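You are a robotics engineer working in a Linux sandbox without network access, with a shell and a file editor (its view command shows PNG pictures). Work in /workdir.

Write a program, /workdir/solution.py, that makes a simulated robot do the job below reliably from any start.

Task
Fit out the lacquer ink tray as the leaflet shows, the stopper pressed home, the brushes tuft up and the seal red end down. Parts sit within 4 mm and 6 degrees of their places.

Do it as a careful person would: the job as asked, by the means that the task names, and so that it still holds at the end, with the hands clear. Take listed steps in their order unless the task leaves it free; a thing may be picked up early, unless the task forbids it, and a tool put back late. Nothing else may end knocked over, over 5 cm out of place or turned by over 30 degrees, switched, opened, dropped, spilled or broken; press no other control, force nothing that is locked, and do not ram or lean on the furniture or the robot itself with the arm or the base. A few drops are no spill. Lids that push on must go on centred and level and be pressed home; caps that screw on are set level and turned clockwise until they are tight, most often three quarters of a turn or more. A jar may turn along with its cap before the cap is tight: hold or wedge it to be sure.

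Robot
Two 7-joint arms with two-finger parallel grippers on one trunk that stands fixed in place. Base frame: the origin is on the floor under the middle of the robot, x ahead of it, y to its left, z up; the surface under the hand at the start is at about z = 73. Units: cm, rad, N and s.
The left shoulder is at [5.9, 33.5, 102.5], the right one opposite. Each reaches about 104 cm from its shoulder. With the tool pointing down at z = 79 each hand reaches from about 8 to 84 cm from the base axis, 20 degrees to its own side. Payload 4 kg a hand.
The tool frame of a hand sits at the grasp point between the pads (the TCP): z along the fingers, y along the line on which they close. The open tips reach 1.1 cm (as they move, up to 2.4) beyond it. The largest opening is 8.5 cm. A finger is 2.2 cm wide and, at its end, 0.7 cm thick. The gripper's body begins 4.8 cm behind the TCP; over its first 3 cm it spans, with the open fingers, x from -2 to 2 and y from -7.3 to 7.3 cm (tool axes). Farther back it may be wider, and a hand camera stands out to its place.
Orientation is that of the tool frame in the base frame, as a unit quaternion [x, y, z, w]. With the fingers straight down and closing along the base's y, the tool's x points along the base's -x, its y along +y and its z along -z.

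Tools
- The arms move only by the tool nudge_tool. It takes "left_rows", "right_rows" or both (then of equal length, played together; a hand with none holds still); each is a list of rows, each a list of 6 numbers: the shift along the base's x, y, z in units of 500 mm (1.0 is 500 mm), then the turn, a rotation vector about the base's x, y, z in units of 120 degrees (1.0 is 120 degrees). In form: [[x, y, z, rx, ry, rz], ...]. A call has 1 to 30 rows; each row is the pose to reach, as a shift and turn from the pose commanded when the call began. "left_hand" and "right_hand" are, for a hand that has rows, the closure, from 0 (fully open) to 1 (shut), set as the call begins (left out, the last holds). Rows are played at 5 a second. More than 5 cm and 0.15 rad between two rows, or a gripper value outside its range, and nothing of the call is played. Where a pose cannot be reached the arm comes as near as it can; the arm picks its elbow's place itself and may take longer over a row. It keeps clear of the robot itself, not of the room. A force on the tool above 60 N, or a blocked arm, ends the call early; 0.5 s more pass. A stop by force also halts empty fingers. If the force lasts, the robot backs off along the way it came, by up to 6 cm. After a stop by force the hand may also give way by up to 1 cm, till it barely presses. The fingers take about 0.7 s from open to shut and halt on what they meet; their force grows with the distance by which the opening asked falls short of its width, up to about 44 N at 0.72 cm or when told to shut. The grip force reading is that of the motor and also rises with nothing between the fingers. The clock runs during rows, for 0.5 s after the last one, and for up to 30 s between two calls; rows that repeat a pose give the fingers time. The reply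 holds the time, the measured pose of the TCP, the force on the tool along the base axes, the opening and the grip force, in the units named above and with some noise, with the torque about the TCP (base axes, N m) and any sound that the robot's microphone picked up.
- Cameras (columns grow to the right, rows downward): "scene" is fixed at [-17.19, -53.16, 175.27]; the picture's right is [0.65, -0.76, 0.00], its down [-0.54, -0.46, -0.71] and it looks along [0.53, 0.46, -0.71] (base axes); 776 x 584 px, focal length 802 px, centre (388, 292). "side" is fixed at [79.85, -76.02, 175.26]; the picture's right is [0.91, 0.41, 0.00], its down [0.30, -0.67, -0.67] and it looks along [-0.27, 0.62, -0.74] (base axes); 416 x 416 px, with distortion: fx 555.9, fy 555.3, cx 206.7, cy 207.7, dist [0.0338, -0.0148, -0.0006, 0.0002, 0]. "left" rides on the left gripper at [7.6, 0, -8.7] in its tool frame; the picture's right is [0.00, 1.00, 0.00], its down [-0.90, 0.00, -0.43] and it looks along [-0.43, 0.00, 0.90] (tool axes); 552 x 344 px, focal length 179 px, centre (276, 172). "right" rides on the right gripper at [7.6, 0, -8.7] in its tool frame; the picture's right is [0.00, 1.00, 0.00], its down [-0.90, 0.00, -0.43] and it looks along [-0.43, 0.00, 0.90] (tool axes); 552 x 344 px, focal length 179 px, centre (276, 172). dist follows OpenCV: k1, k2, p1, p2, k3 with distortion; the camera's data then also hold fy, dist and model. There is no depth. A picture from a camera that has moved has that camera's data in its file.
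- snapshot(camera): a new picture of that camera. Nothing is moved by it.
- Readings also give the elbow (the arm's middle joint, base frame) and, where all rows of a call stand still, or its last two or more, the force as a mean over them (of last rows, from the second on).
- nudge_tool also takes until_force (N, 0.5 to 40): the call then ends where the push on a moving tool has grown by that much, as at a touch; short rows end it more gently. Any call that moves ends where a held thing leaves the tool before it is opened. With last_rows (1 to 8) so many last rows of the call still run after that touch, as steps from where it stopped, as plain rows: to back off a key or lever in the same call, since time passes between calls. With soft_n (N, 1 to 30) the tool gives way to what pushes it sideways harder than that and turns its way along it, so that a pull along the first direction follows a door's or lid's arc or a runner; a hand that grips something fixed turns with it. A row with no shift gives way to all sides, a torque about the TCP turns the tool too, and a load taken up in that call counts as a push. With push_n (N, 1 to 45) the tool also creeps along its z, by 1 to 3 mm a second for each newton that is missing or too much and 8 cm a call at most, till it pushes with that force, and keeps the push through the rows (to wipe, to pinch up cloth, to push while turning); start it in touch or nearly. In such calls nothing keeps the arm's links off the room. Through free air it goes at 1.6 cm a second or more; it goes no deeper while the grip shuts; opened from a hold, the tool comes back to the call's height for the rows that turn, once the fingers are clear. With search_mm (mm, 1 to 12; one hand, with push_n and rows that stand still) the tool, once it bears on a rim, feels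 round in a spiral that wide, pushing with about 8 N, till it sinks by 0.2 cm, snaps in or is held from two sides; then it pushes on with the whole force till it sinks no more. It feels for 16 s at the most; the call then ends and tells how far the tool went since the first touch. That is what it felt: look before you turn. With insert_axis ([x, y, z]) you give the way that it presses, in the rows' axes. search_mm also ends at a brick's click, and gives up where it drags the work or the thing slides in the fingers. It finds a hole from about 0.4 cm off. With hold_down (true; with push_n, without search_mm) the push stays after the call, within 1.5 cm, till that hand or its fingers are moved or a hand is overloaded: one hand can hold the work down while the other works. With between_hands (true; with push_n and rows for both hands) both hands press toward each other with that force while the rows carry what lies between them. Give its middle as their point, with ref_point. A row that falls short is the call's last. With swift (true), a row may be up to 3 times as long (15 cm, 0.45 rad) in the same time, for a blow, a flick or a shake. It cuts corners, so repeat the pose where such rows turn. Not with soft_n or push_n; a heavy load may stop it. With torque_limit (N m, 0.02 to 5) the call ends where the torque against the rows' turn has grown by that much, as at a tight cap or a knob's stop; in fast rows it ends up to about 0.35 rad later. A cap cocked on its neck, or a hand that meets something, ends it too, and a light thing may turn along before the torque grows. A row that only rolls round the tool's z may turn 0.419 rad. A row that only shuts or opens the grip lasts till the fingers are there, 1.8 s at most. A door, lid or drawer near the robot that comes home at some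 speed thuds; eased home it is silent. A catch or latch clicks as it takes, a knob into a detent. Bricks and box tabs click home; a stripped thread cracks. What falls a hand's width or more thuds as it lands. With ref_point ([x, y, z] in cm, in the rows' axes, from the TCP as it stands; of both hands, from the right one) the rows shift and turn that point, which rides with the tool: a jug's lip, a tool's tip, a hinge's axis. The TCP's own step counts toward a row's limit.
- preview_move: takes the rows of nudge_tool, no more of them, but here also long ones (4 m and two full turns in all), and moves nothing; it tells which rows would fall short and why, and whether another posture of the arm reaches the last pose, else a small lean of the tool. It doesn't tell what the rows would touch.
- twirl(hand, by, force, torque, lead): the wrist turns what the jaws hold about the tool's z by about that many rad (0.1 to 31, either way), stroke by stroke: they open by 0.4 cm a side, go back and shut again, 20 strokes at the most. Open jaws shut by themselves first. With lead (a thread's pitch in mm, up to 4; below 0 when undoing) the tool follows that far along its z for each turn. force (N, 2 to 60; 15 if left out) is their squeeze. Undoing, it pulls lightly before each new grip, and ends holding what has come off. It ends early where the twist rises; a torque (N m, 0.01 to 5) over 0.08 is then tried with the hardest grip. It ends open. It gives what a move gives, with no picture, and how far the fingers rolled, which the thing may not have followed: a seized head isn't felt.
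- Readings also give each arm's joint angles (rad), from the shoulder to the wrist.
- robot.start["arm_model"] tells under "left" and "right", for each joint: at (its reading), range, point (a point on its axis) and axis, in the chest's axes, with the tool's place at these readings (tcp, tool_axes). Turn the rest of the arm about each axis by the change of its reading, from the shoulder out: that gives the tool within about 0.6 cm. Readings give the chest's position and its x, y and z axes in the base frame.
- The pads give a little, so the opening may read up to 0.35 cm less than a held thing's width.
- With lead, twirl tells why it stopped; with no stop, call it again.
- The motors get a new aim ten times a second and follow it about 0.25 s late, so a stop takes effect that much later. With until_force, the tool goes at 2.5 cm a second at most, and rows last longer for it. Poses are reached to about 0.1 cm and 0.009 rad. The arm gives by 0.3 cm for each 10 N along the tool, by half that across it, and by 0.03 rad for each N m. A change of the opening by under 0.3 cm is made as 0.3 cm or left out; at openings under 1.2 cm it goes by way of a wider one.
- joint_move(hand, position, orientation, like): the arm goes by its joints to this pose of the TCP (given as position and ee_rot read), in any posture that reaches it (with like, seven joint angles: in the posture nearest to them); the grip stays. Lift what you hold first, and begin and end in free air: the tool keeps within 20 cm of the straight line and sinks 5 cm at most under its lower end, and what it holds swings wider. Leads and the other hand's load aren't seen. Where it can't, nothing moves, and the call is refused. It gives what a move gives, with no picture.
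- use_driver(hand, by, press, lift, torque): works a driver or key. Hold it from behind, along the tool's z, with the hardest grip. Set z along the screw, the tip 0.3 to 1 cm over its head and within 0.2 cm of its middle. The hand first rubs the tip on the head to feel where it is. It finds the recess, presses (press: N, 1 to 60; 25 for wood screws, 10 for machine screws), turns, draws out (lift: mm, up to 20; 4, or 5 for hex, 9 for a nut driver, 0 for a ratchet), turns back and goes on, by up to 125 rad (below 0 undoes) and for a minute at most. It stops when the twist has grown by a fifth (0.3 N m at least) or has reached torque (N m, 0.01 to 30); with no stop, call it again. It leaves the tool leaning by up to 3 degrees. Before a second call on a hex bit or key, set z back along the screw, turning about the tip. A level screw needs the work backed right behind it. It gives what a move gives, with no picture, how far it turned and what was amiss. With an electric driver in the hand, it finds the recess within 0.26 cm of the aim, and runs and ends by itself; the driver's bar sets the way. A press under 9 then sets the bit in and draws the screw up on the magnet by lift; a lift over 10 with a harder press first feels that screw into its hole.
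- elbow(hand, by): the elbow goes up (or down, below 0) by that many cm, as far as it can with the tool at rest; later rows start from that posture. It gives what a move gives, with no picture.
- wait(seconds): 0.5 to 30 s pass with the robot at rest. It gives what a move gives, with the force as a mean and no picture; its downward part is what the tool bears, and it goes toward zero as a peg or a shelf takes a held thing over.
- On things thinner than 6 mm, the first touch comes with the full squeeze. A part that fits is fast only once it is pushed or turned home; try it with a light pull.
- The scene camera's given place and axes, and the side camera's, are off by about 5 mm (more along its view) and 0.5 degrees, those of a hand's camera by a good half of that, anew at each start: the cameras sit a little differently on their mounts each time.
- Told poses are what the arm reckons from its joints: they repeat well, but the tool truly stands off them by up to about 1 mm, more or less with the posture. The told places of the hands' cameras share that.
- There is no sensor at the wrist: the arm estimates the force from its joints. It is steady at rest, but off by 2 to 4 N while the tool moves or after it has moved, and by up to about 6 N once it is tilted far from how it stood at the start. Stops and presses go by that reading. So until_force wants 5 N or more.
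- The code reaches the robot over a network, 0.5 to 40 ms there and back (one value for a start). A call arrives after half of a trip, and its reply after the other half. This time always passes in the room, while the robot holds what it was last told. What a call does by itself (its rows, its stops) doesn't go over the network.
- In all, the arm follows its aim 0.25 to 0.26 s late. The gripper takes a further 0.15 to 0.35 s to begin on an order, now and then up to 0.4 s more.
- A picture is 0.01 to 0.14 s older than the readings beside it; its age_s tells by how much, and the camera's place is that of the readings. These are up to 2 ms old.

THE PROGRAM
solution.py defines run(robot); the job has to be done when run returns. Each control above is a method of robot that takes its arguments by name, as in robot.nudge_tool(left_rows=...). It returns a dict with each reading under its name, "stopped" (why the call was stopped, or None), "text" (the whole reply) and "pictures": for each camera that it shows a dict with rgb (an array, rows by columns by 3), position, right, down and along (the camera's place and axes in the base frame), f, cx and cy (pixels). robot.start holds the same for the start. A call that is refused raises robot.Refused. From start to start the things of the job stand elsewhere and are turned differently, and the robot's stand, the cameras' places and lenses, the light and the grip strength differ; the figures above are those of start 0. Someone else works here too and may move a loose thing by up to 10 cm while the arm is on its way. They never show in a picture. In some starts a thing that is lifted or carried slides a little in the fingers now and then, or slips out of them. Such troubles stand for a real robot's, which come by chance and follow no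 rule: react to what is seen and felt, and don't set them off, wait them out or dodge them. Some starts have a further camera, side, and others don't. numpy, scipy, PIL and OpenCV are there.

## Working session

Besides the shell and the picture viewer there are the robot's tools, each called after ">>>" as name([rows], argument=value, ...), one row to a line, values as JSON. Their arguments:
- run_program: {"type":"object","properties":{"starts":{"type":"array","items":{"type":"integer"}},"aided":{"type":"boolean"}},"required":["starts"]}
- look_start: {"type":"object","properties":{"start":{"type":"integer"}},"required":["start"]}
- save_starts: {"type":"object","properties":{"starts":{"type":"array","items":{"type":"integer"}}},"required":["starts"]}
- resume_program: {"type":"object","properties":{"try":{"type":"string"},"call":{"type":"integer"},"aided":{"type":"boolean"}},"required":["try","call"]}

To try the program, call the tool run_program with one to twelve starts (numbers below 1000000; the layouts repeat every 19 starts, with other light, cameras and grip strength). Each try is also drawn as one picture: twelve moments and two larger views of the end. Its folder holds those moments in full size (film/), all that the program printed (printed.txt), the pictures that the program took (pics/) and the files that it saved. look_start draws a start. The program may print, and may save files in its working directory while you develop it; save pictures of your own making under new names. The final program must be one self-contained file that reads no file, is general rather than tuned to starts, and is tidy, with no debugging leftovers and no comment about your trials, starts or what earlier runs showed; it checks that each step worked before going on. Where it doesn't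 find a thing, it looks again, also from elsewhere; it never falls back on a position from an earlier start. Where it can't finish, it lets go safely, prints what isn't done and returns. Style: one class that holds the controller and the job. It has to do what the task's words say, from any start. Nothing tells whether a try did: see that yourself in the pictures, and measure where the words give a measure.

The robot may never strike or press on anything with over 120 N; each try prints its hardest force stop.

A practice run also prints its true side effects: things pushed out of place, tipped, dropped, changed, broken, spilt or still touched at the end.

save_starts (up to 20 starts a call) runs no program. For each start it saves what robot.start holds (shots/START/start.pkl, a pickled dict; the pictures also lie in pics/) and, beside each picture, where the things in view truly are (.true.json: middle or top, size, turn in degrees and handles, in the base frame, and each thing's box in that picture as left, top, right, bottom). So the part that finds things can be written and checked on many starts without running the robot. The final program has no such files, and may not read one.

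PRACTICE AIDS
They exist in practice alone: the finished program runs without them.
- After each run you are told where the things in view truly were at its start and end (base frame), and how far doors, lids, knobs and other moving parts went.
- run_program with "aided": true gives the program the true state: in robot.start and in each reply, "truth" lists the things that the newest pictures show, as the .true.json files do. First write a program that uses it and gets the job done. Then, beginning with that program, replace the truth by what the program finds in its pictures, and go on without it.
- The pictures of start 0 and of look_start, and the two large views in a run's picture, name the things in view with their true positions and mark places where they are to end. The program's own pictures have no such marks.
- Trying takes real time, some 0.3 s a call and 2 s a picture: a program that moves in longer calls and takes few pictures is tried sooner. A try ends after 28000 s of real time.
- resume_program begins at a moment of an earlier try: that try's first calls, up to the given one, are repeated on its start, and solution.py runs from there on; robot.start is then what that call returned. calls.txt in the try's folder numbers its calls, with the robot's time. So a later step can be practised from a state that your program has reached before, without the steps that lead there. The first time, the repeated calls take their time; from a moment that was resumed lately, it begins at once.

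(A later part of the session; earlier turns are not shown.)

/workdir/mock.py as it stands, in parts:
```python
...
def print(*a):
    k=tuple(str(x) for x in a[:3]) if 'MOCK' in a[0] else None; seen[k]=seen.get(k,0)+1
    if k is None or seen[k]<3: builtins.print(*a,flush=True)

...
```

View /workdir/runs/040_start174/film.png

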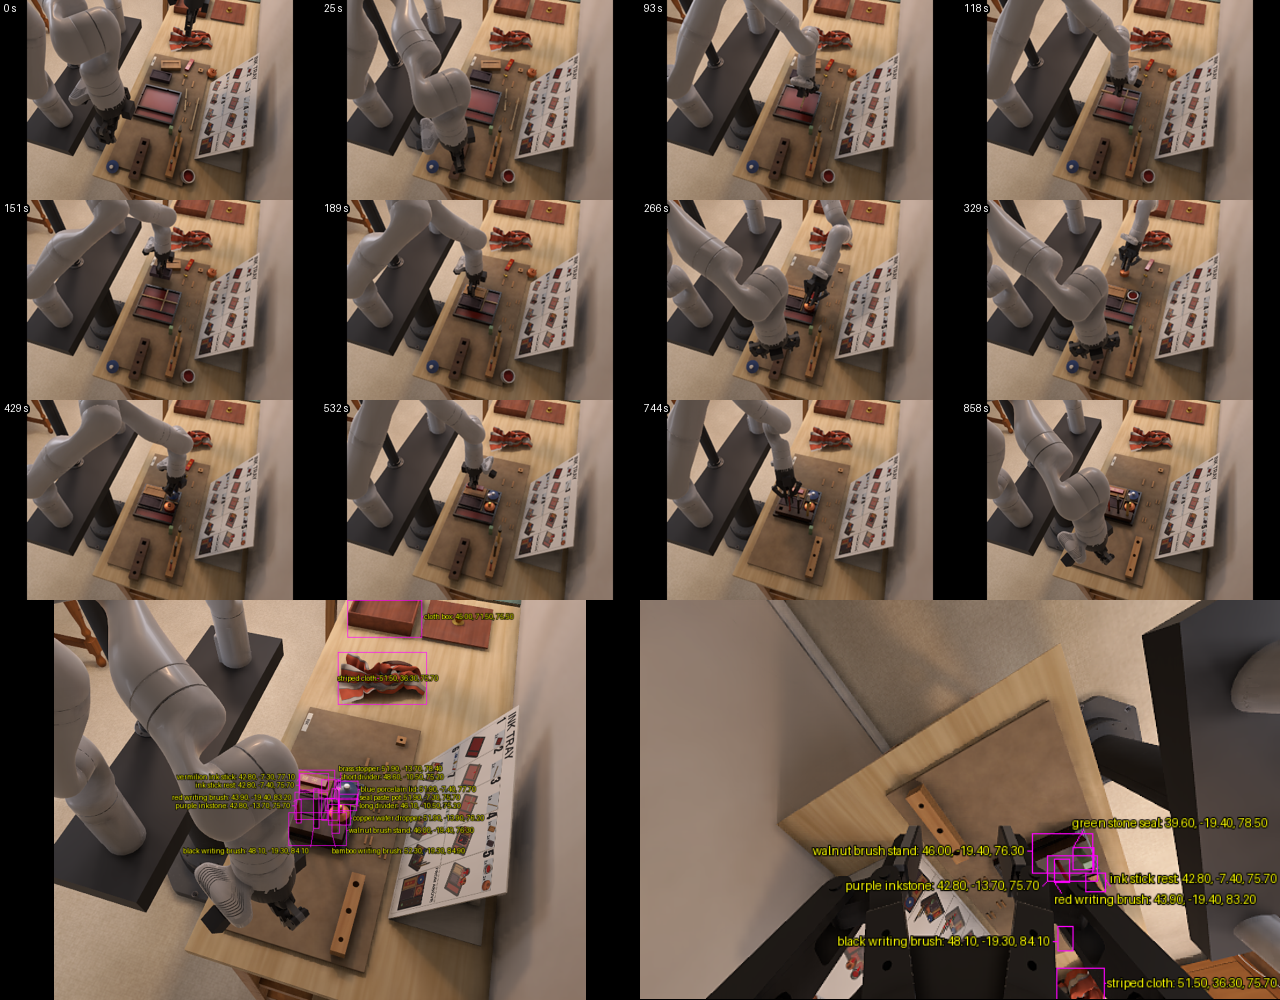

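>>> run_program(starts=[179,180,181,182,183,184,185])

```text
start 179: the program ran to its end; ended at 870 s after 491 calls; force stops 0; side effects: none; picture: runs/041_start179/film.png
truly, at the start (base frame, cm): short divider middle [75.0, -8.0, 74.6], turned -90.0 degrees; long divider middle [79.0, -8.0, 74.6], turned -90.0 degrees; purple inkstone middle [57.5, 8.5, 75.1], turned -90.0 degrees; ink stick rest middle [53.8, 20.2, 75.1], turned -68.0 degrees; vermilion ink stick middle [76.7, 13.2, 75.0], turned 121.0 degrees; copper water dropper middle [71.5, 22.0, 75.6], turned 77.0 degrees; seal paste pot middle [66.4, -41.3, 75.1], turned 78.0 degrees; blue porcelain lid middle [54.8, -29.8, 75.2], turned -156.0 degrees; walnut brush stand middle [60.0, -23.0, 75.7], turned -90.0 degrees; bamboo writing brush middle [75.0, -25.0, 83.8], turned -90.0 degrees; black writing brush middle [75.0, -31.0, 83.0], turned -90.0 degrees; red writing brush middle [75.0, -37.0, 82.1], turned -90.0 degrees; green stone seal middle [51.3, -39.4, 77.0], turned -55.0 degrees; brass stopper middle [72.8, 5.6, 74.6], turned 58.0 degrees; lacquer ink tray middle [61.0, -8.0, 74.9], turned -90.0 degrees; ink kit board middle [65.0, -8.0, 75.0], turned -90.0 degrees
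truly, at the end (base frame, cm): short divider middle [63.6, -5.6, 75.2], turned -90.0 degrees; long divider middle [61.2, -5.6, 75.2], turned 0.0 degrees; purple inkstone middle [57.9, -8.8, 75.7], turned -90.0 degrees; ink stick rest middle [57.9, -2.4, 75.7], turned -90.0 degrees; vermilion ink stick middle [57.9, -2.4, 77.1], turned -90.0 degrees; copper water dropper middle [66.6, -9.1, 76.2], turned -89.0 degrees; seal paste pot middle [66.8, -2.4, 75.7], turned 93.0 degrees; blue porcelain lid middle [66.8, -2.4, 77.7], turned -126.0 degrees; walnut brush stand middle [61.1, -14.5, 76.3], turned -90.0 degrees; bamboo writing brush middle [67.5, -14.5, 84.9], turned -75.0 degrees; black writing brush middle [63.2, -14.5, 84.1], turned -75.0 degrees; red writing brush middle [59.0, -14.5, 83.2], turned -60.0 degrees; green stone seal middle [54.8, -14.5, 78.5], turned 180.0 degrees; brass stopper middle [66.6, -9.0, 78.4], turned 93.0 degrees; striped cloth middle [66.5, 41.3, 75.7], its own corners [[76.4, 46.1, 74.8], [79.6, 41.6, 74.4], [57.5, 29.5, 73.0], [56.9, 46.4, 73.0]], 29% lying open; cloth box middle [60.0, 76.5, 75.5], turned -90.0 degrees
The ink tray is fitted out.

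start 180: the program ran to its end; ended at 750 s after 411 calls; force stops 0; side effects: none; picture: runs/041_start180/film.png
truly, at the start (base frame, cm): short divider middle [65.0, -3.0, 74.6], turned -90.0 degrees; long divider middle [69.0, -3.0, 74.6], turned -90.0 degrees; purple inkstone middle [40.0, 13.2, 75.1], turned -174.0 degrees; ink stick rest middle [41.4, 26.9, 75.1], turned -169.0 degrees; vermilion ink stick middle [52.7, 13.3, 74.6], turned 23.0 degrees; copper water dropper middle [58.0, 26.0, 75.6], turned -173.0 degrees; seal paste pot middle [70.7, -35.3, 75.1], turned 42.0 degrees; blue porcelain lid middle [55.3, -33.9, 75.2], turned 26.0 degrees; walnut brush stand middle [47.0, -21.1, 75.7], turned 64.0 degrees; bamboo writing brush middle [65.0, -20.0, 83.8], turned -90.0 degrees; black writing brush middle [65.0, -26.0, 83.0], turned -90.0 degrees; red writing brush middle [65.0, -32.0, 82.1], turned -90.0 degrees; green stone seal middle [48.9, -33.5, 77.0], turned -9.0 degrees; brass stopper middle [50.0, 23.6, 74.6], turned -26.0 degrees; lacquer ink tray middle [51.0, -3.0, 74.9], turned -90.0 degrees; ink kit board middle [55.0, -3.0, 75.0], turned -90.0 degrees
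truly, at the end (base frame, cm): short divider middle [53.5, -0.6, 75.2], turned -90.0 degrees; long divider middle [51.1, -0.6, 75.2], turned 0.0 degrees; purple inkstone middle [47.9, -3.8, 75.7], turned -89.0 degrees; ink stick rest middle [47.8, 2.6, 75.7], turned 90.0 degrees; vermilion ink stick middle [47.7, 2.5, 77.1], turned -90.0 degrees; copper water dropper middle [56.7, -3.9, 76.2], turned -90.0 degrees; seal paste pot middle [56.8, 2.6, 75.7], turned 87.0 degrees; blue porcelain lid middle [56.8, 2.6, 77.7], turned 56.0 degrees; walnut brush stand middle [51.0, -9.4, 76.3], turned -90.0 degrees; bamboo writing brush middle [57.2, -9.4, 84.9], turned -105.0 degrees; black writing brush middle [53.1, -9.4, 84.1], turned -60.0 degrees; red writing brush middle [48.8, -9.4, 83.2], turned 90.0 degrees; green stone seal middle [44.6, -9.4, 78.5], turned -180.0 degrees; brass stopper middle [56.7, -3.8, 78.4], turned 67.0 degrees; striped cloth middle [56.5, 46.3, 75.7], its own corners [[66.4, 51.1, 74.8], [69.6, 46.6, 74.4], [47.5, 34.5, 73.0], [46.9, 51.4, 73.0]], 29% lying open; cloth box middle [50.0, 81.5, 75.5], turned -90.0 degrees
The ink tray is fitted out.

start 181: the program ran to its end; ended at 735 s after 410 calls; force stops 0; side effects: none; picture: runs/041_start181/film.png
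truly, at the start (base frame, cm): short divider middle [58.2, 6.5, 74.6], turned 91.0 degrees; long divider middle [64.0, 2.0, 74.6], turned -90.0 degrees; purple inkstone middle [38.1, 16.3, 75.1], turned -85.0 degrees; ink stick rest middle [43.0, 32.8, 75.1], turned 26.0 degrees; vermilion ink stick middle [52.6, 28.2, 74.6], turned -40.0 degrees; copper water dropper middle [33.3, 30.2, 75.5], turned 6.0 degrees; seal paste pot middle [35.2, -28.6, 75.1], turned -178.0 degrees; blue porcelain lid middle [50.8, -32.5, 74.8], turned 87.0 degrees; walnut brush stand middle [45.0, -13.0, 75.7], turned -90.0 degrees; bamboo writing brush middle [60.0, -15.0, 83.8], turned -90.0 degrees; black writing brush middle [60.0, -21.0, 83.0], turned -90.0 degrees; red writing brush middle [60.0, -27.0, 82.1], turned -90.0 degrees; green stone seal middle [57.6, -23.9, 77.0], turned 4.0 degrees; brass stopper middle [30.3, 23.4, 73.7], turned -122.0 degrees; lacquer ink tray middle [46.0, 2.0, 74.9], turned -90.0 degrees; ink kit board middle [50.0, 2.0, 75.0], turned -90.0 degrees
truly, at the end (base frame, cm): short divider middle [48.6, 4.3, 75.2], turned 90.0 degrees; long divider middle [46.1, 4.4, 75.2], turned 0.0 degrees; purple inkstone middle [42.9, 1.2, 75.7], turned -89.0 degrees; ink stick rest middle [42.8, 7.5, 75.7], turned -91.0 degrees; vermilion ink stick middle [42.7, 7.5, 77.1], turned -91.0 degrees; copper water dropper middle [51.7, 1.1, 76.2], turned -90.0 degrees; seal paste pot middle [51.8, 7.4, 75.7], turned -178.0 degrees; blue porcelain lid middle [51.9, 7.4, 77.7], turned 176.0 degrees; walnut brush stand middle [46.2, -4.5, 76.3], turned -90.0 degrees; bamboo writing brush middle [52.5, -4.5, 84.9], turned -75.0 degrees; black writing brush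 middle [48.3, -4.5, 84.1], turned -60.0 degrees; red writing brush middle [44.0, -4.4, 83.2], turned 60.0 degrees; green stone seal middle [39.8, -4.5, 78.5], turned 180.0 degrees; brass stopper middle [51.7, 1.2, 78.4], turned 50.0 degrees; striped cloth middle [51.5, 51.3, 75.7], its own corners [[61.4, 56.1, 74.8], [64.6, 51.6, 74.5], [42.5, 39.5, 73.0], [41.9, 56.4, 73.0]], 29% lying open
The ink tray is fitted out.

start 182: the program ran to its end; ended at 745 s after 430 calls; force stops 0; side effects: none; picture: runs/041_start182/film.png
truly, at the start (base frame, cm): short divider middle [55.0, -3.0, 74.6], turned -90.0 degrees; long divider middle [59.0, -3.0, 74.6], turned -90.0 degrees; purple inkstone middle [37.5, 13.5, 75.1], turned -90.0 degrees; ink stick rest middle [38.9, 25.9, 75.1], turned -48.0 degrees; vermilion ink stick middle [51.5, 18.2, 74.6], turned 93.0 degrees; copper water dropper middle [57.9, 28.6, 75.6], turned 98.0 degrees; seal paste pot middle [36.0, -24.7, 75.1], turned 83.0 degrees; blue porcelain lid middle [45.4, -28.0, 75.2], turned 136.0 degrees; walnut brush stand middle [40.0, -18.0, 75.7], turned -90.0 degrees; bamboo writing brush middle [55.0, -20.0, 83.8], turned -90.0 degrees; black writing brush middle [55.0, -26.0, 83.0], turned -90.0 degrees; red writing brush middle [55.0, -32.0, 82.1], turned -90.0 degrees; green stone seal middle [29.1, -32.8, 77.0], turned 79.0 degrees; brass stopper middle [60.5, 13.7, 74.6], turned 5.0 degrees; lacquer ink tray middle [41.0, -3.0, 74.9], turned -90.0 degrees; ink kit board middle [45.0, -3.0, 75.0], turned -90.0 degrees
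truly, at the end (base frame, cm): short divider middle [43.5, -0.6, 75.2], turned -90.0 degrees; long divider middle [40.9, -0.6, 75.2], turned 0.0 degrees; purple inkstone middle [37.8, -3.8, 75.7], turned -90.0 degrees; ink stick rest middle [37.8, 2.6, 75.7], turned -90.0 degrees; vermilion ink stick middle [37.7, 2.5, 77.1], turned -90.0 degrees; copper water dropper middle [47.0, -4.0, 76.2], turned -90.0 degrees; seal paste pot middle [46.8, 2.6, 75.7], turned 157.0 degrees; blue porcelain lid middle [46.8, 2.7, 77.7], turned 166.0 degrees; walnut brush stand middle [41.0, -9.4, 76.3], turned -90.0 degrees; bamboo writing brush middle [47.3, -9.5, 84.9], turned -91.0 degrees; black writing brush middle [43.0, -9.4, 84.1], turned -15.0 degrees; red writing brush middle [38.8, -9.4, 83.2], turned 60.0 degrees; green stone seal middle [34.6, -9.5, 78.5], turned -90.0 degrees; brass stopper middle [47.0, -3.9, 78.4], turned -164.0 degrees; striped cloth middle [46.5, 46.3, 75.7], its own corners [[56.4, 51.1, 74.8], [59.6, 46.6, 74.4], [37.5, 34.5, 73.0], [36.9, 51.4, 73.0]], 29% lying open; cloth box middle [40.0, 81.5, 75.5], turned -90.0 degrees
The ink tray is fitted out.

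start 183: the program ran to its end; ended at 812 s after 437 calls; force stops 0; side effects: none; picture: runs/041_start183/film.png
truly, at the start (base frame, cm): short divider middle [64.7, -22.3, 74.6], turned -98.0 degrees; long divider middle [64.0, 2.0, 74.6], turned -90.0 degrees; purple inkstone middle [35.6, 21.9, 75.1], turned 95.0 degrees; ink stick rest middle [41.0, 32.8, 75.1], turned -66.0 degrees; vermilion ink stick middle [52.5, 19.9, 74.6], turned -19.0 degrees; copper water dropper middle [45.6, 16.2, 75.6], turned -9.0 degrees; seal paste pot middle [38.5, -24.9, 75.1], turned 150.0 degrees; blue porcelain lid middle [47.0, -30.1, 75.2], turned -178.0 degrees; walnut brush stand middle [43.1, -12.0, 75.7], turned -80.0 degrees; bamboo writing brush middle [60.0, -15.0, 83.8], turned -90.0 degrees; black writing brush middle [60.0, -21.0, 83.0], turned -90.0 degrees; red writing brush middle [60.0, -27.0, 82.1], turned -90.0 degrees; green stone seal middle [64.4, -10.0, 77.0], turned -82.0 degrees; brass stopper middle [57.7, 17.0, 74.6], turned -170.0 degrees; lacquer ink tray middle [46.0, 2.0, 74.9], turned -90.0 degrees; ink kit board middle [50.0, 2.0, 75.0], turned -90.0 degrees
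truly, at the end (base frame, cm): short divider middle [48.5, 4.4, 75.2], turned -90.0 degrees; long divider middle [46.0, 4.3, 75.2], turned 0.0 degrees; purple inkstone middle [42.8, 1.2, 75.7], turned -90.0 degrees; ink stick rest middle [42.8, 7.6, 75.7], turned -90.0 degrees; vermilion ink stick middle [42.8, 7.5, 77.1], turned -89.0 degrees; copper water dropper middle [51.7, 1.1, 76.2], turned -89.0 degrees; seal paste pot middle [51.8, 7.6, 75.7], turned -165.0 degrees; blue porcelain lid middle [51.9, 7.5, 77.7], turned -148.0 degrees; walnut brush stand middle [46.1, -4.5, 76.3], turned -90.0 degrees; bamboo writing brush middle [52.4, -4.6, 84.9], turned -46.0 degrees; black writing brush middle [48.1, -4.6, 84.1], turned -45.0 degrees; red writing brush middle [43.9, -4.5, 83.2], turned 74.0 degrees; green stone seal middle [39.7, -4.5, 78.5], turned -90.0 degrees; brass stopper middle [51.7, 1.2, 78.4], turned 140.0 degrees; striped cloth middle [51.5, 51.3, 75.7], its own corners [[61.4, 56.1, 74.8], [64.6, 51.6, 74.4], [42.5, 39.5, 73.0], [41.9, 56.4, 73.0]], 29% lying open
The ink tray is fitted out.

start 184: the program ran to its end; ended at 1957 s after 996 calls; force stops 0; side effects: ink red on the floor; picture: runs/041_start184/film.png
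truly, at the start (base frame, cm): short divider middle [70.0, -3.0, 74.6], turned -90.0 degrees; long divider middle [74.0, -3.0, 74.6], turned -90.0 degrees; purple inkstone middle [47.1, 14.7, 75.1], turned 93.0 degrees; ink stick rest middle [50.1, 23.9, 75.1], turned 78.0 degrees; vermilion ink stick middle [68.7, 15.5, 75.2], turned 64.0 degrees; copper water dropper middle [62.7, 27.9, 75.6], turned -110.0 degrees; seal paste pot middle [63.9, -36.8, 74.9], turned 171.0 degrees; blue porcelain lid middle [44.5, -27.8, 75.2], turned -81.0 degrees; walnut brush stand middle [49.6, -17.0, 75.7], turned 94.0 degrees; bamboo writing brush middle [70.0, -20.0, 83.8], turned -90.0 degrees; black writing brush middle [70.0, -26.0, 83.0], turned -90.0 degrees; red writing brush middle [70.0, -32.0, 82.1], turned -90.0 degrees; green stone seal middle [62.4, -16.0, 77.0], turned -80.0 degrees; brass stopper middle [79.2, 29.6, 73.7], turned -55.0 degrees; lacquer ink tray middle [56.0, -3.0, 74.9], turned -90.0 degrees; ink kit board middle [60.0, -3.0, 75.0], turned -90.0 degrees
truly, at the end (base frame, cm): short divider middle [58.6, -0.7, 75.2], turned -90.0 degrees; long divider middle [56.1, -0.6, 75.2], turned 0.0 degrees; purple inkstone middle [52.8, -3.8, 75.7], turned -90.0 degrees; ink stick rest middle [52.8, 2.6, 75.7], turned 90.0 degrees; vermilion ink stick middle [52.6, 2.6, 77.1], turned -90.0 degrees; copper water dropper middle [61.6, -3.9, 76.2], turned -90.0 degrees; seal paste pot middle [61.7, 2.6, 75.7], turned -117.0 degrees; blue porcelain lid middle [61.8, 2.6, 77.7], turned -65.0 degrees; walnut brush stand middle [55.9, -9.5, 76.3], turned -90.0 degrees; bamboo writing brush middle [62.2, -9.6, 84.9], turned -106.0 degrees; black writing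 brush middle [58.0, -9.5, 84.1], turned -45.0 degrees; red writing brush middle [75.2, -56.5, 0.4], turned 171.0 degrees; green stone seal middle [62.4, -16.0, 77.0], turned -80.0 degrees; brass stopper middle [61.6, -3.7, 78.4], turned 90.0 degrees; striped cloth middle [61.5, 46.3, 75.7], its own corners [[71.4, 51.1, 74.8], [74.6, 46.6, 74.4], [52.5, 34.5, 73.0], [51.9, 51.4, 73.0]], 29% lying open
Stopped (red brush: the red brush is not to be found).
Not done: red brush, seal

start 185: the program ran to its end; ended at 808 s after 450 calls; force stops 0; side effects: none; picture: runs/041_start185/film.png
truly, at the start (base frame, cm): short divider middle [60.0, 2.0, 74.6], turned -90.0 degrees; long divider middle [64.0, 2.0, 74.6], turned -90.0 degrees; purple inkstone middle [42.5, 18.5, 75.1], turned -90.0 degrees; ink stick rest middle [42.5, 28.0, 75.1], turned -90.0 degrees; vermilion ink stick middle [31.4, 29.0, 74.1], turned -7.0 degrees; copper water dropper middle [56.2, 23.4, 75.6], turned 54.0 degrees; seal paste pot middle [37.6, -32.4, 74.8], turned -101.0 degrees; blue porcelain lid middle [49.3, -29.8, 75.2], turned -169.0 degrees; walnut brush stand middle [42.3, -19.7, 75.7], turned -120.0 degrees; bamboo writing brush middle [60.0, -15.0, 83.8], turned -90.0 degrees; black writing brush middle [60.0, -21.0, 83.0], turned -90.0 degrees; red writing brush middle [60.0, -27.0, 82.1], turned -90.0 degrees; green stone seal middle [64.2, -27.7, 77.0], turned 158.0 degrees; brass stopper middle [66.8, 33.7, 73.9], turned 9.0 degrees; lacquer ink tray middle [46.0, 2.0, 74.9], turned -90.0 degrees; ink kit board middle [50.0, 2.0, 75.0], turned -90.0 degrees
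truly, at the end (base frame, cm): short divider middle [48.5, 4.4, 75.2], turned -90.0 degrees; long divider middle [46.1, 4.4, 75.2], turned 0.0 degrees; purple inkstone middle [42.9, 1.2, 75.7], turned -90.0 degrees; ink stick rest middle [42.7, 7.7, 75.7], turned -90.0 degrees; vermilion ink stick middle [42.7, 7.7, 77.1], turned -90.0 degrees; copper water dropper middle [51.6, 1.0, 76.2], turned -90.0 degrees; seal paste pot middle [51.7, 7.7, 75.7], turned -17.0 degrees; blue porcelain lid middle [51.7, 7.7, 77.7], turned -140.0 degrees; walnut brush stand middle [46.0, -4.6, 76.3], turned -90.0 degrees; bamboo writing brush middle [52.2, -4.6, 84.9], turned -60.0 degrees; black writing brush middle [48.0, -4.5, 84.1], turned -45.0 degrees; red writing brush middle [43.8, -4.5, 83.2], turned 75.0 degrees; green stone seal middle [39.6, -4.6, 78.5], turned -90.0 degrees; brass stopper middle [51.6, 1.2, 78.4], turned -149.0 degrees; striped cloth middle [51.5, 51.3, 75.7], its own corners [[61.4, 56.1, 74.8], [64.6, 51.6, 74.4], [42.5, 39.5, 73.0], [41.9, 56.4, 73.0]], 29% lying open
The ink tray is fitted out.
```

```bash
cd /workdir; cat pics.py; ls runs/041_start184/pics | wc -l; ls runs/041_start184/pics | tail -4; ls runs/041_start184/film; awk '{printf "%s:%s:%s ", $1,$2,substr($4,1,2)}' runs/041_start184/calls.txt | fold -w 4000 | sed -n 2,2p | cut -c1-3000
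```

```text
# pics.py RUN FROM TO: contact sheet of the hand pictures between two times
import cv2,numpy as np,glob,os,sys
d='/workdir/runs/'+sys.argv[1]+'/'; a,b=map(float,sys.argv[2:4])
fs=[f for f in sorted(glob.glob(d+'pics/*.png'),key=lambda f:int(os.path.basename(f).split('_')[0])) if not os.path.basename(f).startswith('000')]
T=[l.split()[:2] for l in open(d+'calls.txt') if 'snapshot' in l]; ims=[]
for k,(f,t) in enumerate(zip(fs,T)):
    if a<=float(t[1])<=b:
        im=cv2.resize(cv2.imread(f),(388,242)); cv2.putText(im,'#%d c%s %ss'%(k,*t),(5,20),0,.6,(0,255,0),2); ims.append(im)
ims=ims[:16]; ims+=[ims[0]*0]*(-len(ims)%4)
cv2.imwrite('/workdir/v/a.png',np.vstack([np.hstack(ims[k:k+4]) for k in range(0,len(ims),4)]))
676
995_right.json
995_right.png
998_right.json
998_right.png
00_0s.png
01_82s.png
02_120s.png
03_189s.png
04_297s.png
05_469s.png
06_655s.png
07_917s.png
08_1137s.png
09_1404s.png
10_1643s.png
11_1957s.png
 321:573.5:nu 322:574.8:nu 323:574.8:sn 324:578.0:nu 325:580.9:nu 326:580.9:sn 327:584.2:nu 328:585.8:nu 329:587.1:nu 330:589.1:nu 331:593.2:nu 332:593.2:sn 333:594.5:nu 334:594.5:sn 335:596.0:nu 336:597.5:nu 337:598.8:nu 338:598.8:sn 339:600.2:nu 340:601.0:nu 341:601.7:nu 342:602.4:nu 343:603.2:nu 344:605.7:nu 345:607.0:nu 346:608.6:nu 347:608.6:sn 348:610.6:nu 349:616.1:nu 350:619.8:nu 351:619.9:sn 352:621.6:nu 353:624.7:nu 354:630.2:nu 355:636.3:nu 356:636.3:sn 357:639.2:nu 358:642.8:nu 359:642.8:sn 360:646.0:nu 361:649.1:nu 362:649.1:sn 363:652.4:nu 364:655.3:nu 365:657.1:nu 366:658.7:nu 367:660.0:nu 368:661.9:nu 369:665.1:nu 370:665.1:sn 371:666.0:nu 372:667.0:nu 373:667.0:sn 374:668.5:nu 375:671.2:nu 376:672.5:nu 377:674.0:nu 378:674.1:sn 379:676.1:nu 380:681.8:nu 381:686.0:nu 382:686.0:sn 383:687.8:nu 384:691.7:nu 385:695.7:nu 386:695.7:sn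 387:698.6:nu 388:701.6:nu 389:701.6:sn 390:704.9:nu 391:706.5:nu 392:707.8:nu 393:709.8:nu 394:710.5:nu 395:715.0:nu 396:719.2:nu 397:719.2:sn 398:720.2:nu 399:725.5:nu 400:730.8:nu 401:730.9:sn 402:735.3:nu 403:737.5:nu 404:742.9:nu 405:747.8:nu 406:747.8:sn 407:749.8:nu 408:749.9:sn 409:751.7:nu 410:751.7:sn 411:753.6:nu 412:753.6:sn 413:756.4:nu 414:759.1:nu 415:759.1:sn 416:759.9:nu 417:762.9:nu 418:762.9:sn 419:764.3:nu 420:766.5:nu 421:766.5:sn 422:768.4:nu 423:768.4:sn 424:777.5:nu 425:779.6:nu 426:779.6:sn 427:781.6:nu 428:781.6:sn 429:783.6:nu 430:783.6:sn 431:785.5:nu 432:785.5:sn 433:788.4:nu 434:793.8:nu 435:796.9:nu 436:796.9:sn 437:798.1:nu 438:801.2:nu 439:801.2:sn 440:802.6:nu 441:804.5:nu 442:804.5:sn 443:806.3:nu 444:806.3:sn 445:814.4:nu 446:819.9:nu 447:823.0:nu 448:823.0:sn 449:825.0:nu 450:825.1:sn 451:827.1:nu 452:827.1:sn 453:828.9:nu 454:828.9:sn 455:831.8:nu 456:837.2:nu 457:841.3:nu 458:841.4:sn 459:842.6:nu 460:845.6:nu 461:845.6:sn 462:847.1:nu 463:849.2:nu 464:849.2:sn 465:851.1:nu 466:851.1:sn 467:859.6:nu 468:862.8:nu 469:862.9:sn 470:865.0:nu 471:867.2:nu 472:880.8:jo 473:883.2:nu 474:883.2:sn 475:885.4:nu 476:885.4:sn 477:891.4:nu 478:891.5:sn 479:893.3:nu 480:893.3:sn 481:895.1:nu 482:895.2:sn 483:897.0:nu 484:897.0:sn 485:899.9:nu 486:902.5:nu 487:902.5:sn 488:904.5:nu 489:904.5:sn 490:906.3:nu 491:906.4:sn 492:908.2:nu 493:908.2:sn 494:917.0:nu 495:919.2:nu 496:919.2:sn 497:921.0:nu 498:921.0:sn 499:923.3:nu 500:923.3:sn 501:925.1:nu 502:925.2:sn 503:928.1:nu 504:933.6:nu 505:936.7:nu 506:936.7:sn 507:938.7:nu 508:938.7:sn 509:940.6:nu 510:940.6:sn 511:942.4:nu 512:942.4:sn 513:950.9:nu 514:956.3:nu 515:959.4:nu 516:959.4:sn 517:961.3:nu 518:961.3:sn 519:963.5:nu 520:963.6:sn 521:964.4:nu 522:966.3:nu 523:966.3:sn 524:969.1:nu 525:974.6:nu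 526:978.7:nu 527:978.7:sn 528:980.6:nu 529:980.6:sn 530:982.6:nu 531:982.6:sn 532:984.5:nu 533:984.5:sn 534:995.9:nu 535:1000.2:nu 536:1000.3:sn 537:1002.4:nu 538:1004.6:nu 539:1021.2:jo 540:1022.8:nu 541:1022.8:sn 542:1023.8:nu 543:1023.8:sn 544:1030.6:nu 545:1036.1:nu 546:1041.4:nu 547:1041.4:sn 548:1043.4:nu 549:1043.4:sn 550:104
```

View /workdir/runs/041_start184/film.png

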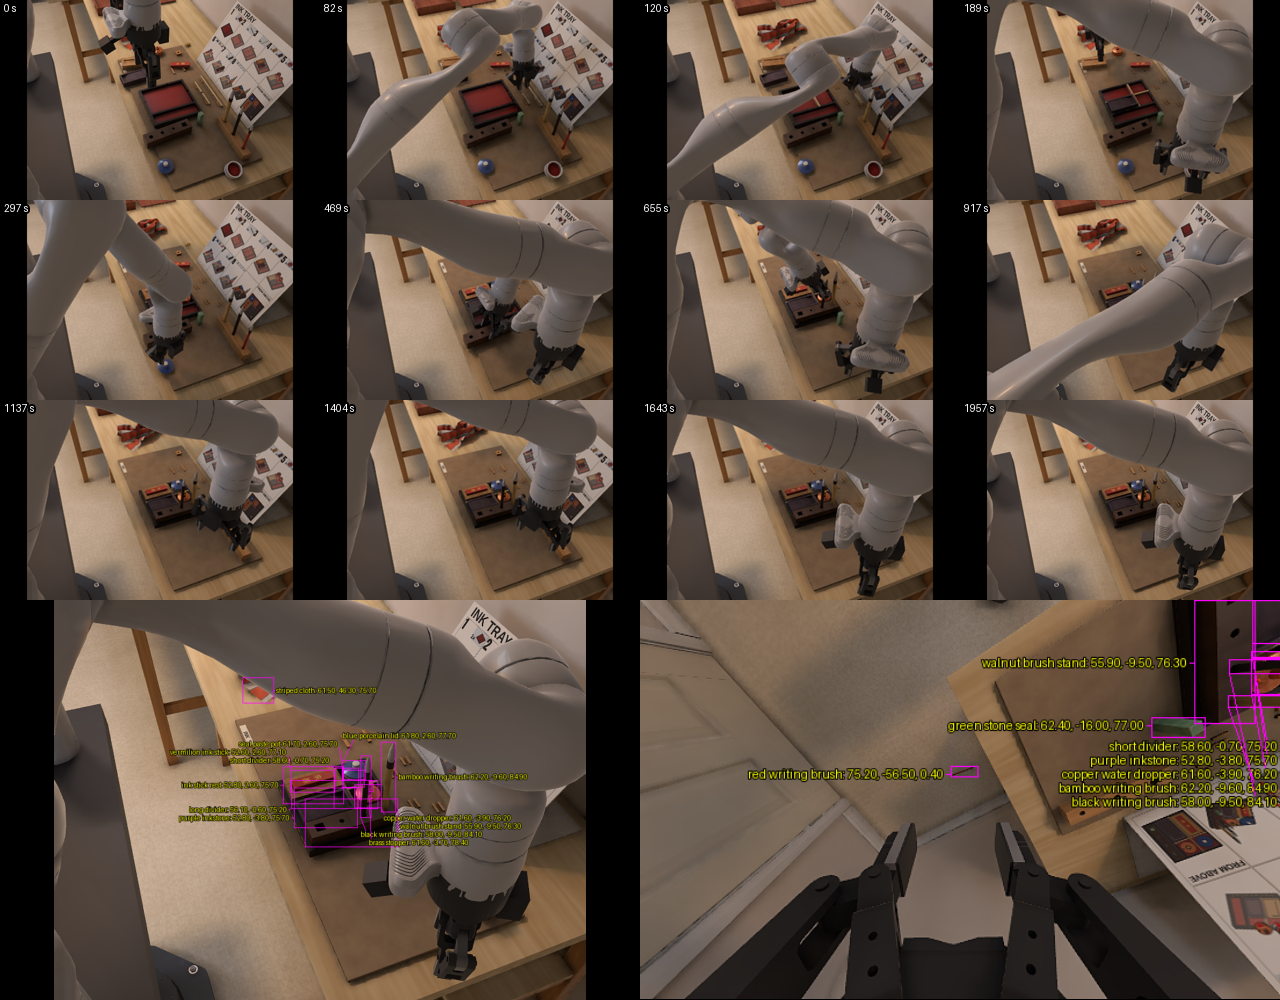

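```bash
cd /workdir; python pics.py 041_start184 690 770; ls runs/041_start184/pics | grep -E "^(38[0-9]|39[0-9]|40[0-9])_.*json" | paste -sd' '; for n in 386 389 397 401; do for f in runs/041_start184/pics/${n}_*.json runs/041_start184/pics/$((n+1))_*.json runs/041_start184/pics/$((n+2))_*.json; do [ -f $f ] && echo $f $(cut -c1-260 $f | tr -d '\n ' | cut -c1-230); done; done
```

```text
380_right.json 389_right.json 394_right.json 399_left.json 402_left.json 405_left.json
runs/041_start184/pics/389_right.json {"position":[52.27,0.61,91.48],"right":[0.8694,0.4941,0.0014],"down":[0.277,-0.4897,0.8267],"along":[0.4091,-0.7183,-0.5627],"f":179.0,"cx":276.0,"cy":172.0,"age_s":0.019}
runs/041_start184/pics/399_left.json {"position":[45.81,-9.66,94.35],"right":[-0.0047,1.0,0.0009],"down":[0.4146,0.0011,0.91],"along":[0.91,0.0046,-0.4146],"f":179.0,"cx":276.0,"cy":172.0,"age_s":0.03}
runs/041_start184/pics/402_left.json {"position":[48.41,-15.8,91.0],"right":[-0.4957,0.8685,0.0022],"down":[0.4918,0.2785,0.825],"along":[0.7159,0.41,-0.5651],"f":179.0,"cx":276.0,"cy":172.0,"age_s":0.029}
```

View /workdir/v/a.png

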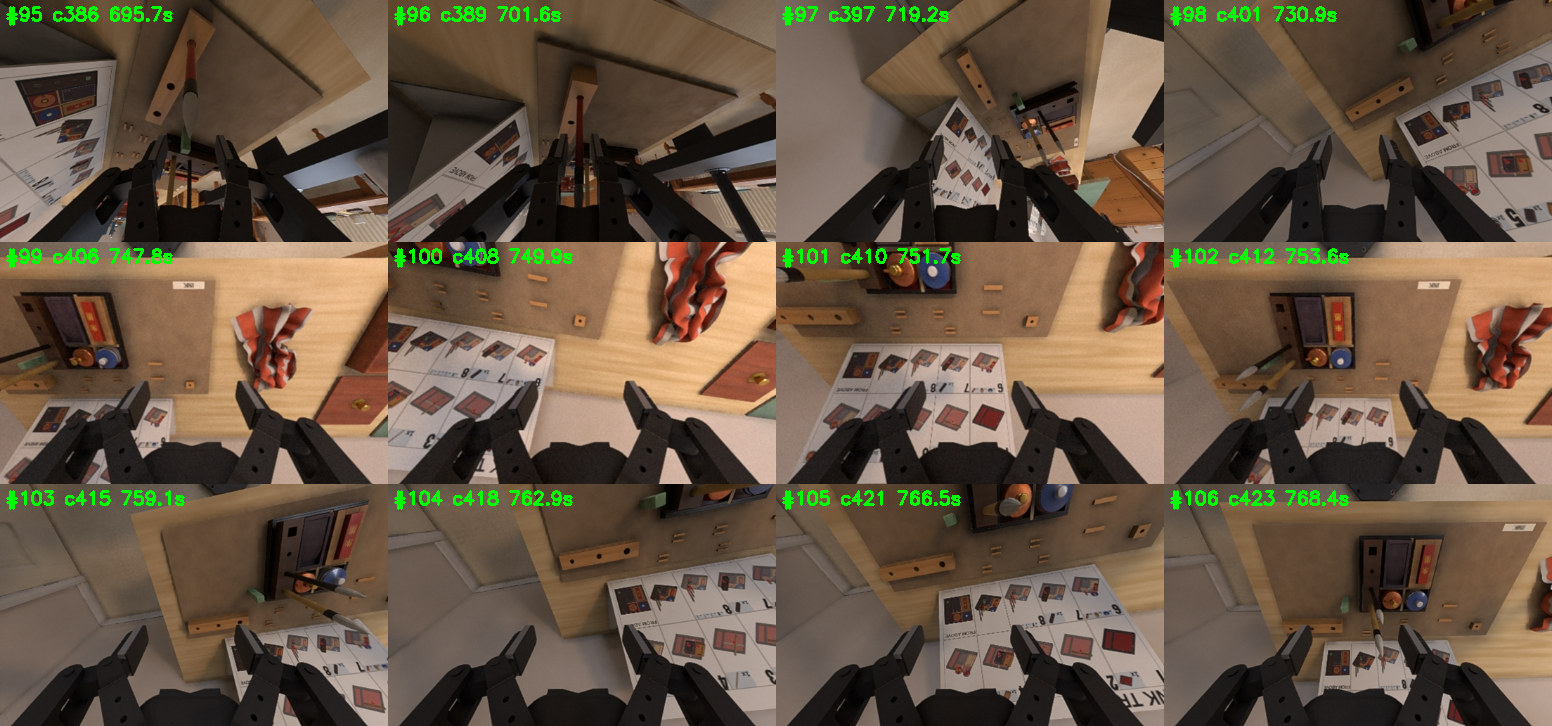

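```bash
cd /workdir; cmp solution.py final_040.py && cat > solution.py <<'EOF'
def run(robot):
    print(robot.start["text"][:900])
EOF
```

```text
(no output)
```

>>> resume_program(try="041_start184", call=393)

```text
start 184: the program ran to its end; ended at 710 s after 0 calls; force stops 0; side effects: ink red is still touched; picture: runs/042_start184/film.png
truly, at the start (base frame, cm): short divider middle [70.0, -3.0, 74.6], turned -90.0 degrees; long divider middle [74.0, -3.0, 74.6], turned -90.0 degrees; purple inkstone middle [47.1, 14.7, 75.1], turned 93.0 degrees; ink stick rest middle [50.1, 23.9, 75.1], turned 78.0 degrees; vermilion ink stick middle [68.7, 15.5, 75.2], turned 64.0 degrees; copper water dropper middle [62.7, 27.9, 75.6], turned -110.0 degrees; seal paste pot middle [63.9, -36.8, 74.9], turned 171.0 degrees; blue porcelain lid middle [44.5, -27.8, 75.2], turned -81.0 degrees; walnut brush stand middle [49.6, -17.0, 75.7], turned 94.0 degrees; bamboo writing brush middle [70.0, -20.0, 83.8], turned -90.0 degrees; black writing brush middle [70.0, -26.0, 83.0], turned -90.0 degrees; red writing brush middle [70.0, -32.0, 82.1], turned -90.0 degrees; green stone seal middle [62.4, -16.0, 77.0], turned -80.0 degrees; brass stopper middle [79.2, 29.6, 73.7], turned -55.0 degrees; lacquer ink tray middle [56.0, -3.0, 74.9], turned -90.0 degrees; ink kit board middle [60.0, -3.0, 75.0], turned -90.0 degrees
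truly, at the end (base frame, cm): short divider middle [58.6, -0.7, 75.2], turned -90.0 degrees; long divider middle [56.1, -0.6, 75.2], turned 0.0 degrees; purple inkstone middle [52.8, -3.8, 75.7], turned -90.0 degrees; ink stick rest middle [52.8, 2.6, 75.7], turned 90.0 degrees; vermilion ink stick middle [52.6, 2.6, 77.1], turned -90.0 degrees; copper water dropper middle [61.6, -3.9, 76.2], turned -90.0 degrees; seal paste pot middle [61.7, 2.6, 75.7], turned -117.0 degrees; blue porcelain lid middle [61.8, 2.6, 77.7], turned -65.0 degrees; walnut brush stand middle [55.9, -9.5, 76.3], turned -90.0 degrees; bamboo writing brush middle [62.2, -9.6, 84.9], turned -106.0 degrees; black writing brush middle [58.0, -9.5, 84.1], turned -45.0 degrees; red writing brush middle [70.5, -33.7, 87.0], turned -98.0 degrees; green stone seal middle [62.4, -16.0, 77.0], turned -80.0 degrees; brass stopper middle [61.6, -3.7, 78.4], turned 90.0 degrees; striped cloth middle [61.5, 46.3, 75.7], its own corners [[71.4, 51.1, 74.8], [74.6, 46.6, 74.4], [52.5, 34.5, 73.0], [51.9, 51.4, 73.0]], 29% lying open; ink kit board middle [60.0, -3.0, 75.0], turned -90.0 degrees
t: 709.8
left_position: [49.97, 45.91, 100.02]
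left_ee_rot: [0.501, 0.866, -0.001, 0.001]
left_force: [2.1, -2.4, 0.1]
left_ft_torque: [0.25, 0.26, 0.08]
left_finger_gap: 5.03
left_finger_force: 0.1
left_joint angles: [0.291, 0.49, 0.908, 1.536, -0.396, 1.311, -1.431]
left_elbow: [25.71, 27.89, 139.32]
right_position: [70.25, -32.68, 91.24]
right_ee_rot: [0.765, -0.589, -0.207, -0.157]
right_force: [-2.2, 1.1, 0.1]
right_ft_torque: [-0.09, -0.21, -0.17]
right_finger_gap: 0.31
right_finger_force: 30.0
right_joint angles: [-0.18, 1.148, 0.161, 0.476, -0.607, 1.777, -1.098]
right_elbow: [43.7, -40.41, 119.59]
right joints allow a turn about the tool's z of: [1.92, -4.363]
chest position: [0.0, 0.0, 102.49]
chest axes: [[1.0, 0.0, 0.0], [0.0, 1.0, 0.0], [0.0, 0.0, 1.0]]
```

```bash
cd /workdir; cp final_040.py solution.py
echo "--- takes / slips by part (dev runs 020+)"; for p in "short divider" "long divider" inkstone rest pot dropper lid stopper "ink stick" stand "bamboo brush" "black brush" "red brush" seal; do t=$(cat runs/0[1-3]*/log.txt 2>/dev/null | grep -c "take $p "); s=$(cat runs/0[1-3]*/log.txt | grep -c "FAIL $p it slipped"); echo "$p: $t takes, $s slips"; done
grep -H "FAIL .* brush it slipped" runs/*/log.txt | cut -c1-100
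grep -n -i -A14 "def brush\|brush" src/b_models.py | head -70
```

```text
--- takes / slips by part (dev runs 020+)
short divider: 121 takes, 5 slips
long divider: 129 takes, 9 slips
inkstone: 127 takes, 6 slips
rest: 119 takes, 4 slips
pot: 121 takes, 5 slips
dropper: 137 takes, 7 slips
lid: 122 takes, 5 slips
stopper: 209 takes, 14 slips
ink stick: 120 takes, 4 slips
stand: 104 takes, 1 slips
bamboo brush: 105 takes, 0 slips
black brush: 116 takes, 1 slips
red brush: 120 takes, 3 slips
seal: 138 takes, 6 slips
runs/020_start73/log.txt:  651 !! FAIL red brush it slipped from the fingers
runs/021_start102/log.txt:  620 !! FAIL red brush it slipped from the fingers
runs/030_start135/log.txt:  712 !! FAIL red brush it slipped from the fingers
runs/036_start162/log.txt:  774 !! FAIL black brush it slipped from the fingers
181:    def brush(radius, ferrule, belly, length, material, seat_y):
182-        solids = [drum((radius - 0.1, radius), (0.0, 0.1), material), drum(radius, (0.1, ferrule), material),
183-                  drum(radius, (ferrule, ferrule + 1.5), "horn"), drum(radius, (ferrule + 1.5, belly), "white"),
184-                  drum((radius, 0.08), (belly, length), "white")]
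185-        return part(solids, "stand", shift(0, seat_y, 3.6 - HOLE_DEPTH), HOLE_DEPTH, 24,
186-                    [pinch(2 * radius, (0.0, 0.0), (0.0, ferrule), span=(0.0, ferrule))], [erect, turn("y", 90)],
187-                    aspects=around, balance=6.0, spacing=0.45)
188-
189-    erect, across, flips = np.eye(4), turn("z", 90), [turn(axis, 180) for axis in "zxy"]
190-    around = [(0, 1, 0), (1, 0, 0), (0, -1, 0), (-1, 0, 0)]
191-    basin = wedge((-2.2, 2.2), [(-4.7, 0.0), (4.7, 0.0), (4.7, 1.3), (1.7, 2.2), (-4.7, 2.2)], "stone")
192-    well = mark(WELL_SHADE, 0.9, (1.9, 4.3), {1.7: 2.2, 4.7: 1.3}, (-1, 0, 0))
193-    inscription = mark(INSCRIPTION, 0.08, (0.9, 2.3), {0.0: 1.49}, (1, -0.33, 0.33))
194-    spout = placed(shift(1.66, 0.0, 2.22) @ turn("y", 40), [drum((0.22, 0.17), (0.0, 1.38), "copper")])
195-    holes = [block(1.7, 1.7, (3.59, 3.603), "hole", (0.0, -6.3))]
--
223:        "bamboo brush": brush(0.6, 13.5, 16.7, 19.1, "bamboo", 6.3),
224:        "black brush": brush(0.5, 12.4, 14.9, 17.4, "ebony", 2.1),
225:        "red brush": brush(0.4, 11.45, 13.85, 15.7, "vermilion", -2.1),
226-        "long divider": divider(17.98, SLOT_Y, (0.7, 1.4), shift(SLOT_X, 0, FLOOR) @ turn("z", 90), 1),
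227-        "short divider": divider(12.78, 0.0, (0.0, 0.7), shift(SLOT_X, SLOT_Y, FLOOR), 2),
228-        "stopper": part([drum((0.28, 0.35), (0.0, 0.12), "brass"), drum(0.35, (0.12, 0.8), "brass"),
229-                         drum(0.75, (0.8, 1.02), "brass"), drum((0.38, 0.65), (1.02, 1.55), "brass"),
230-                         drum(0.65, (1.55, 2.38), "brass")], "dropper", shift(z=2.7), 0.8, 24,
231-                        [pinch(1.3, (0.0, 0.0), (1.55, 2.3), span=(1.05, 30.0)),
232-                         pinch(2.38, (0.0, 0.0), (0.0, 0.0), shift(z=1.19) @ turn("x", 90)),
233-                         pinch(1.5, (0.0, 0.0), (0.9, 0.9), span=(-30.0, 1.9))],
234-                        [turn("y", -94), erect, flips[1]], aspects=around, balance=1.7, spacing=0.14),
235-    }
```

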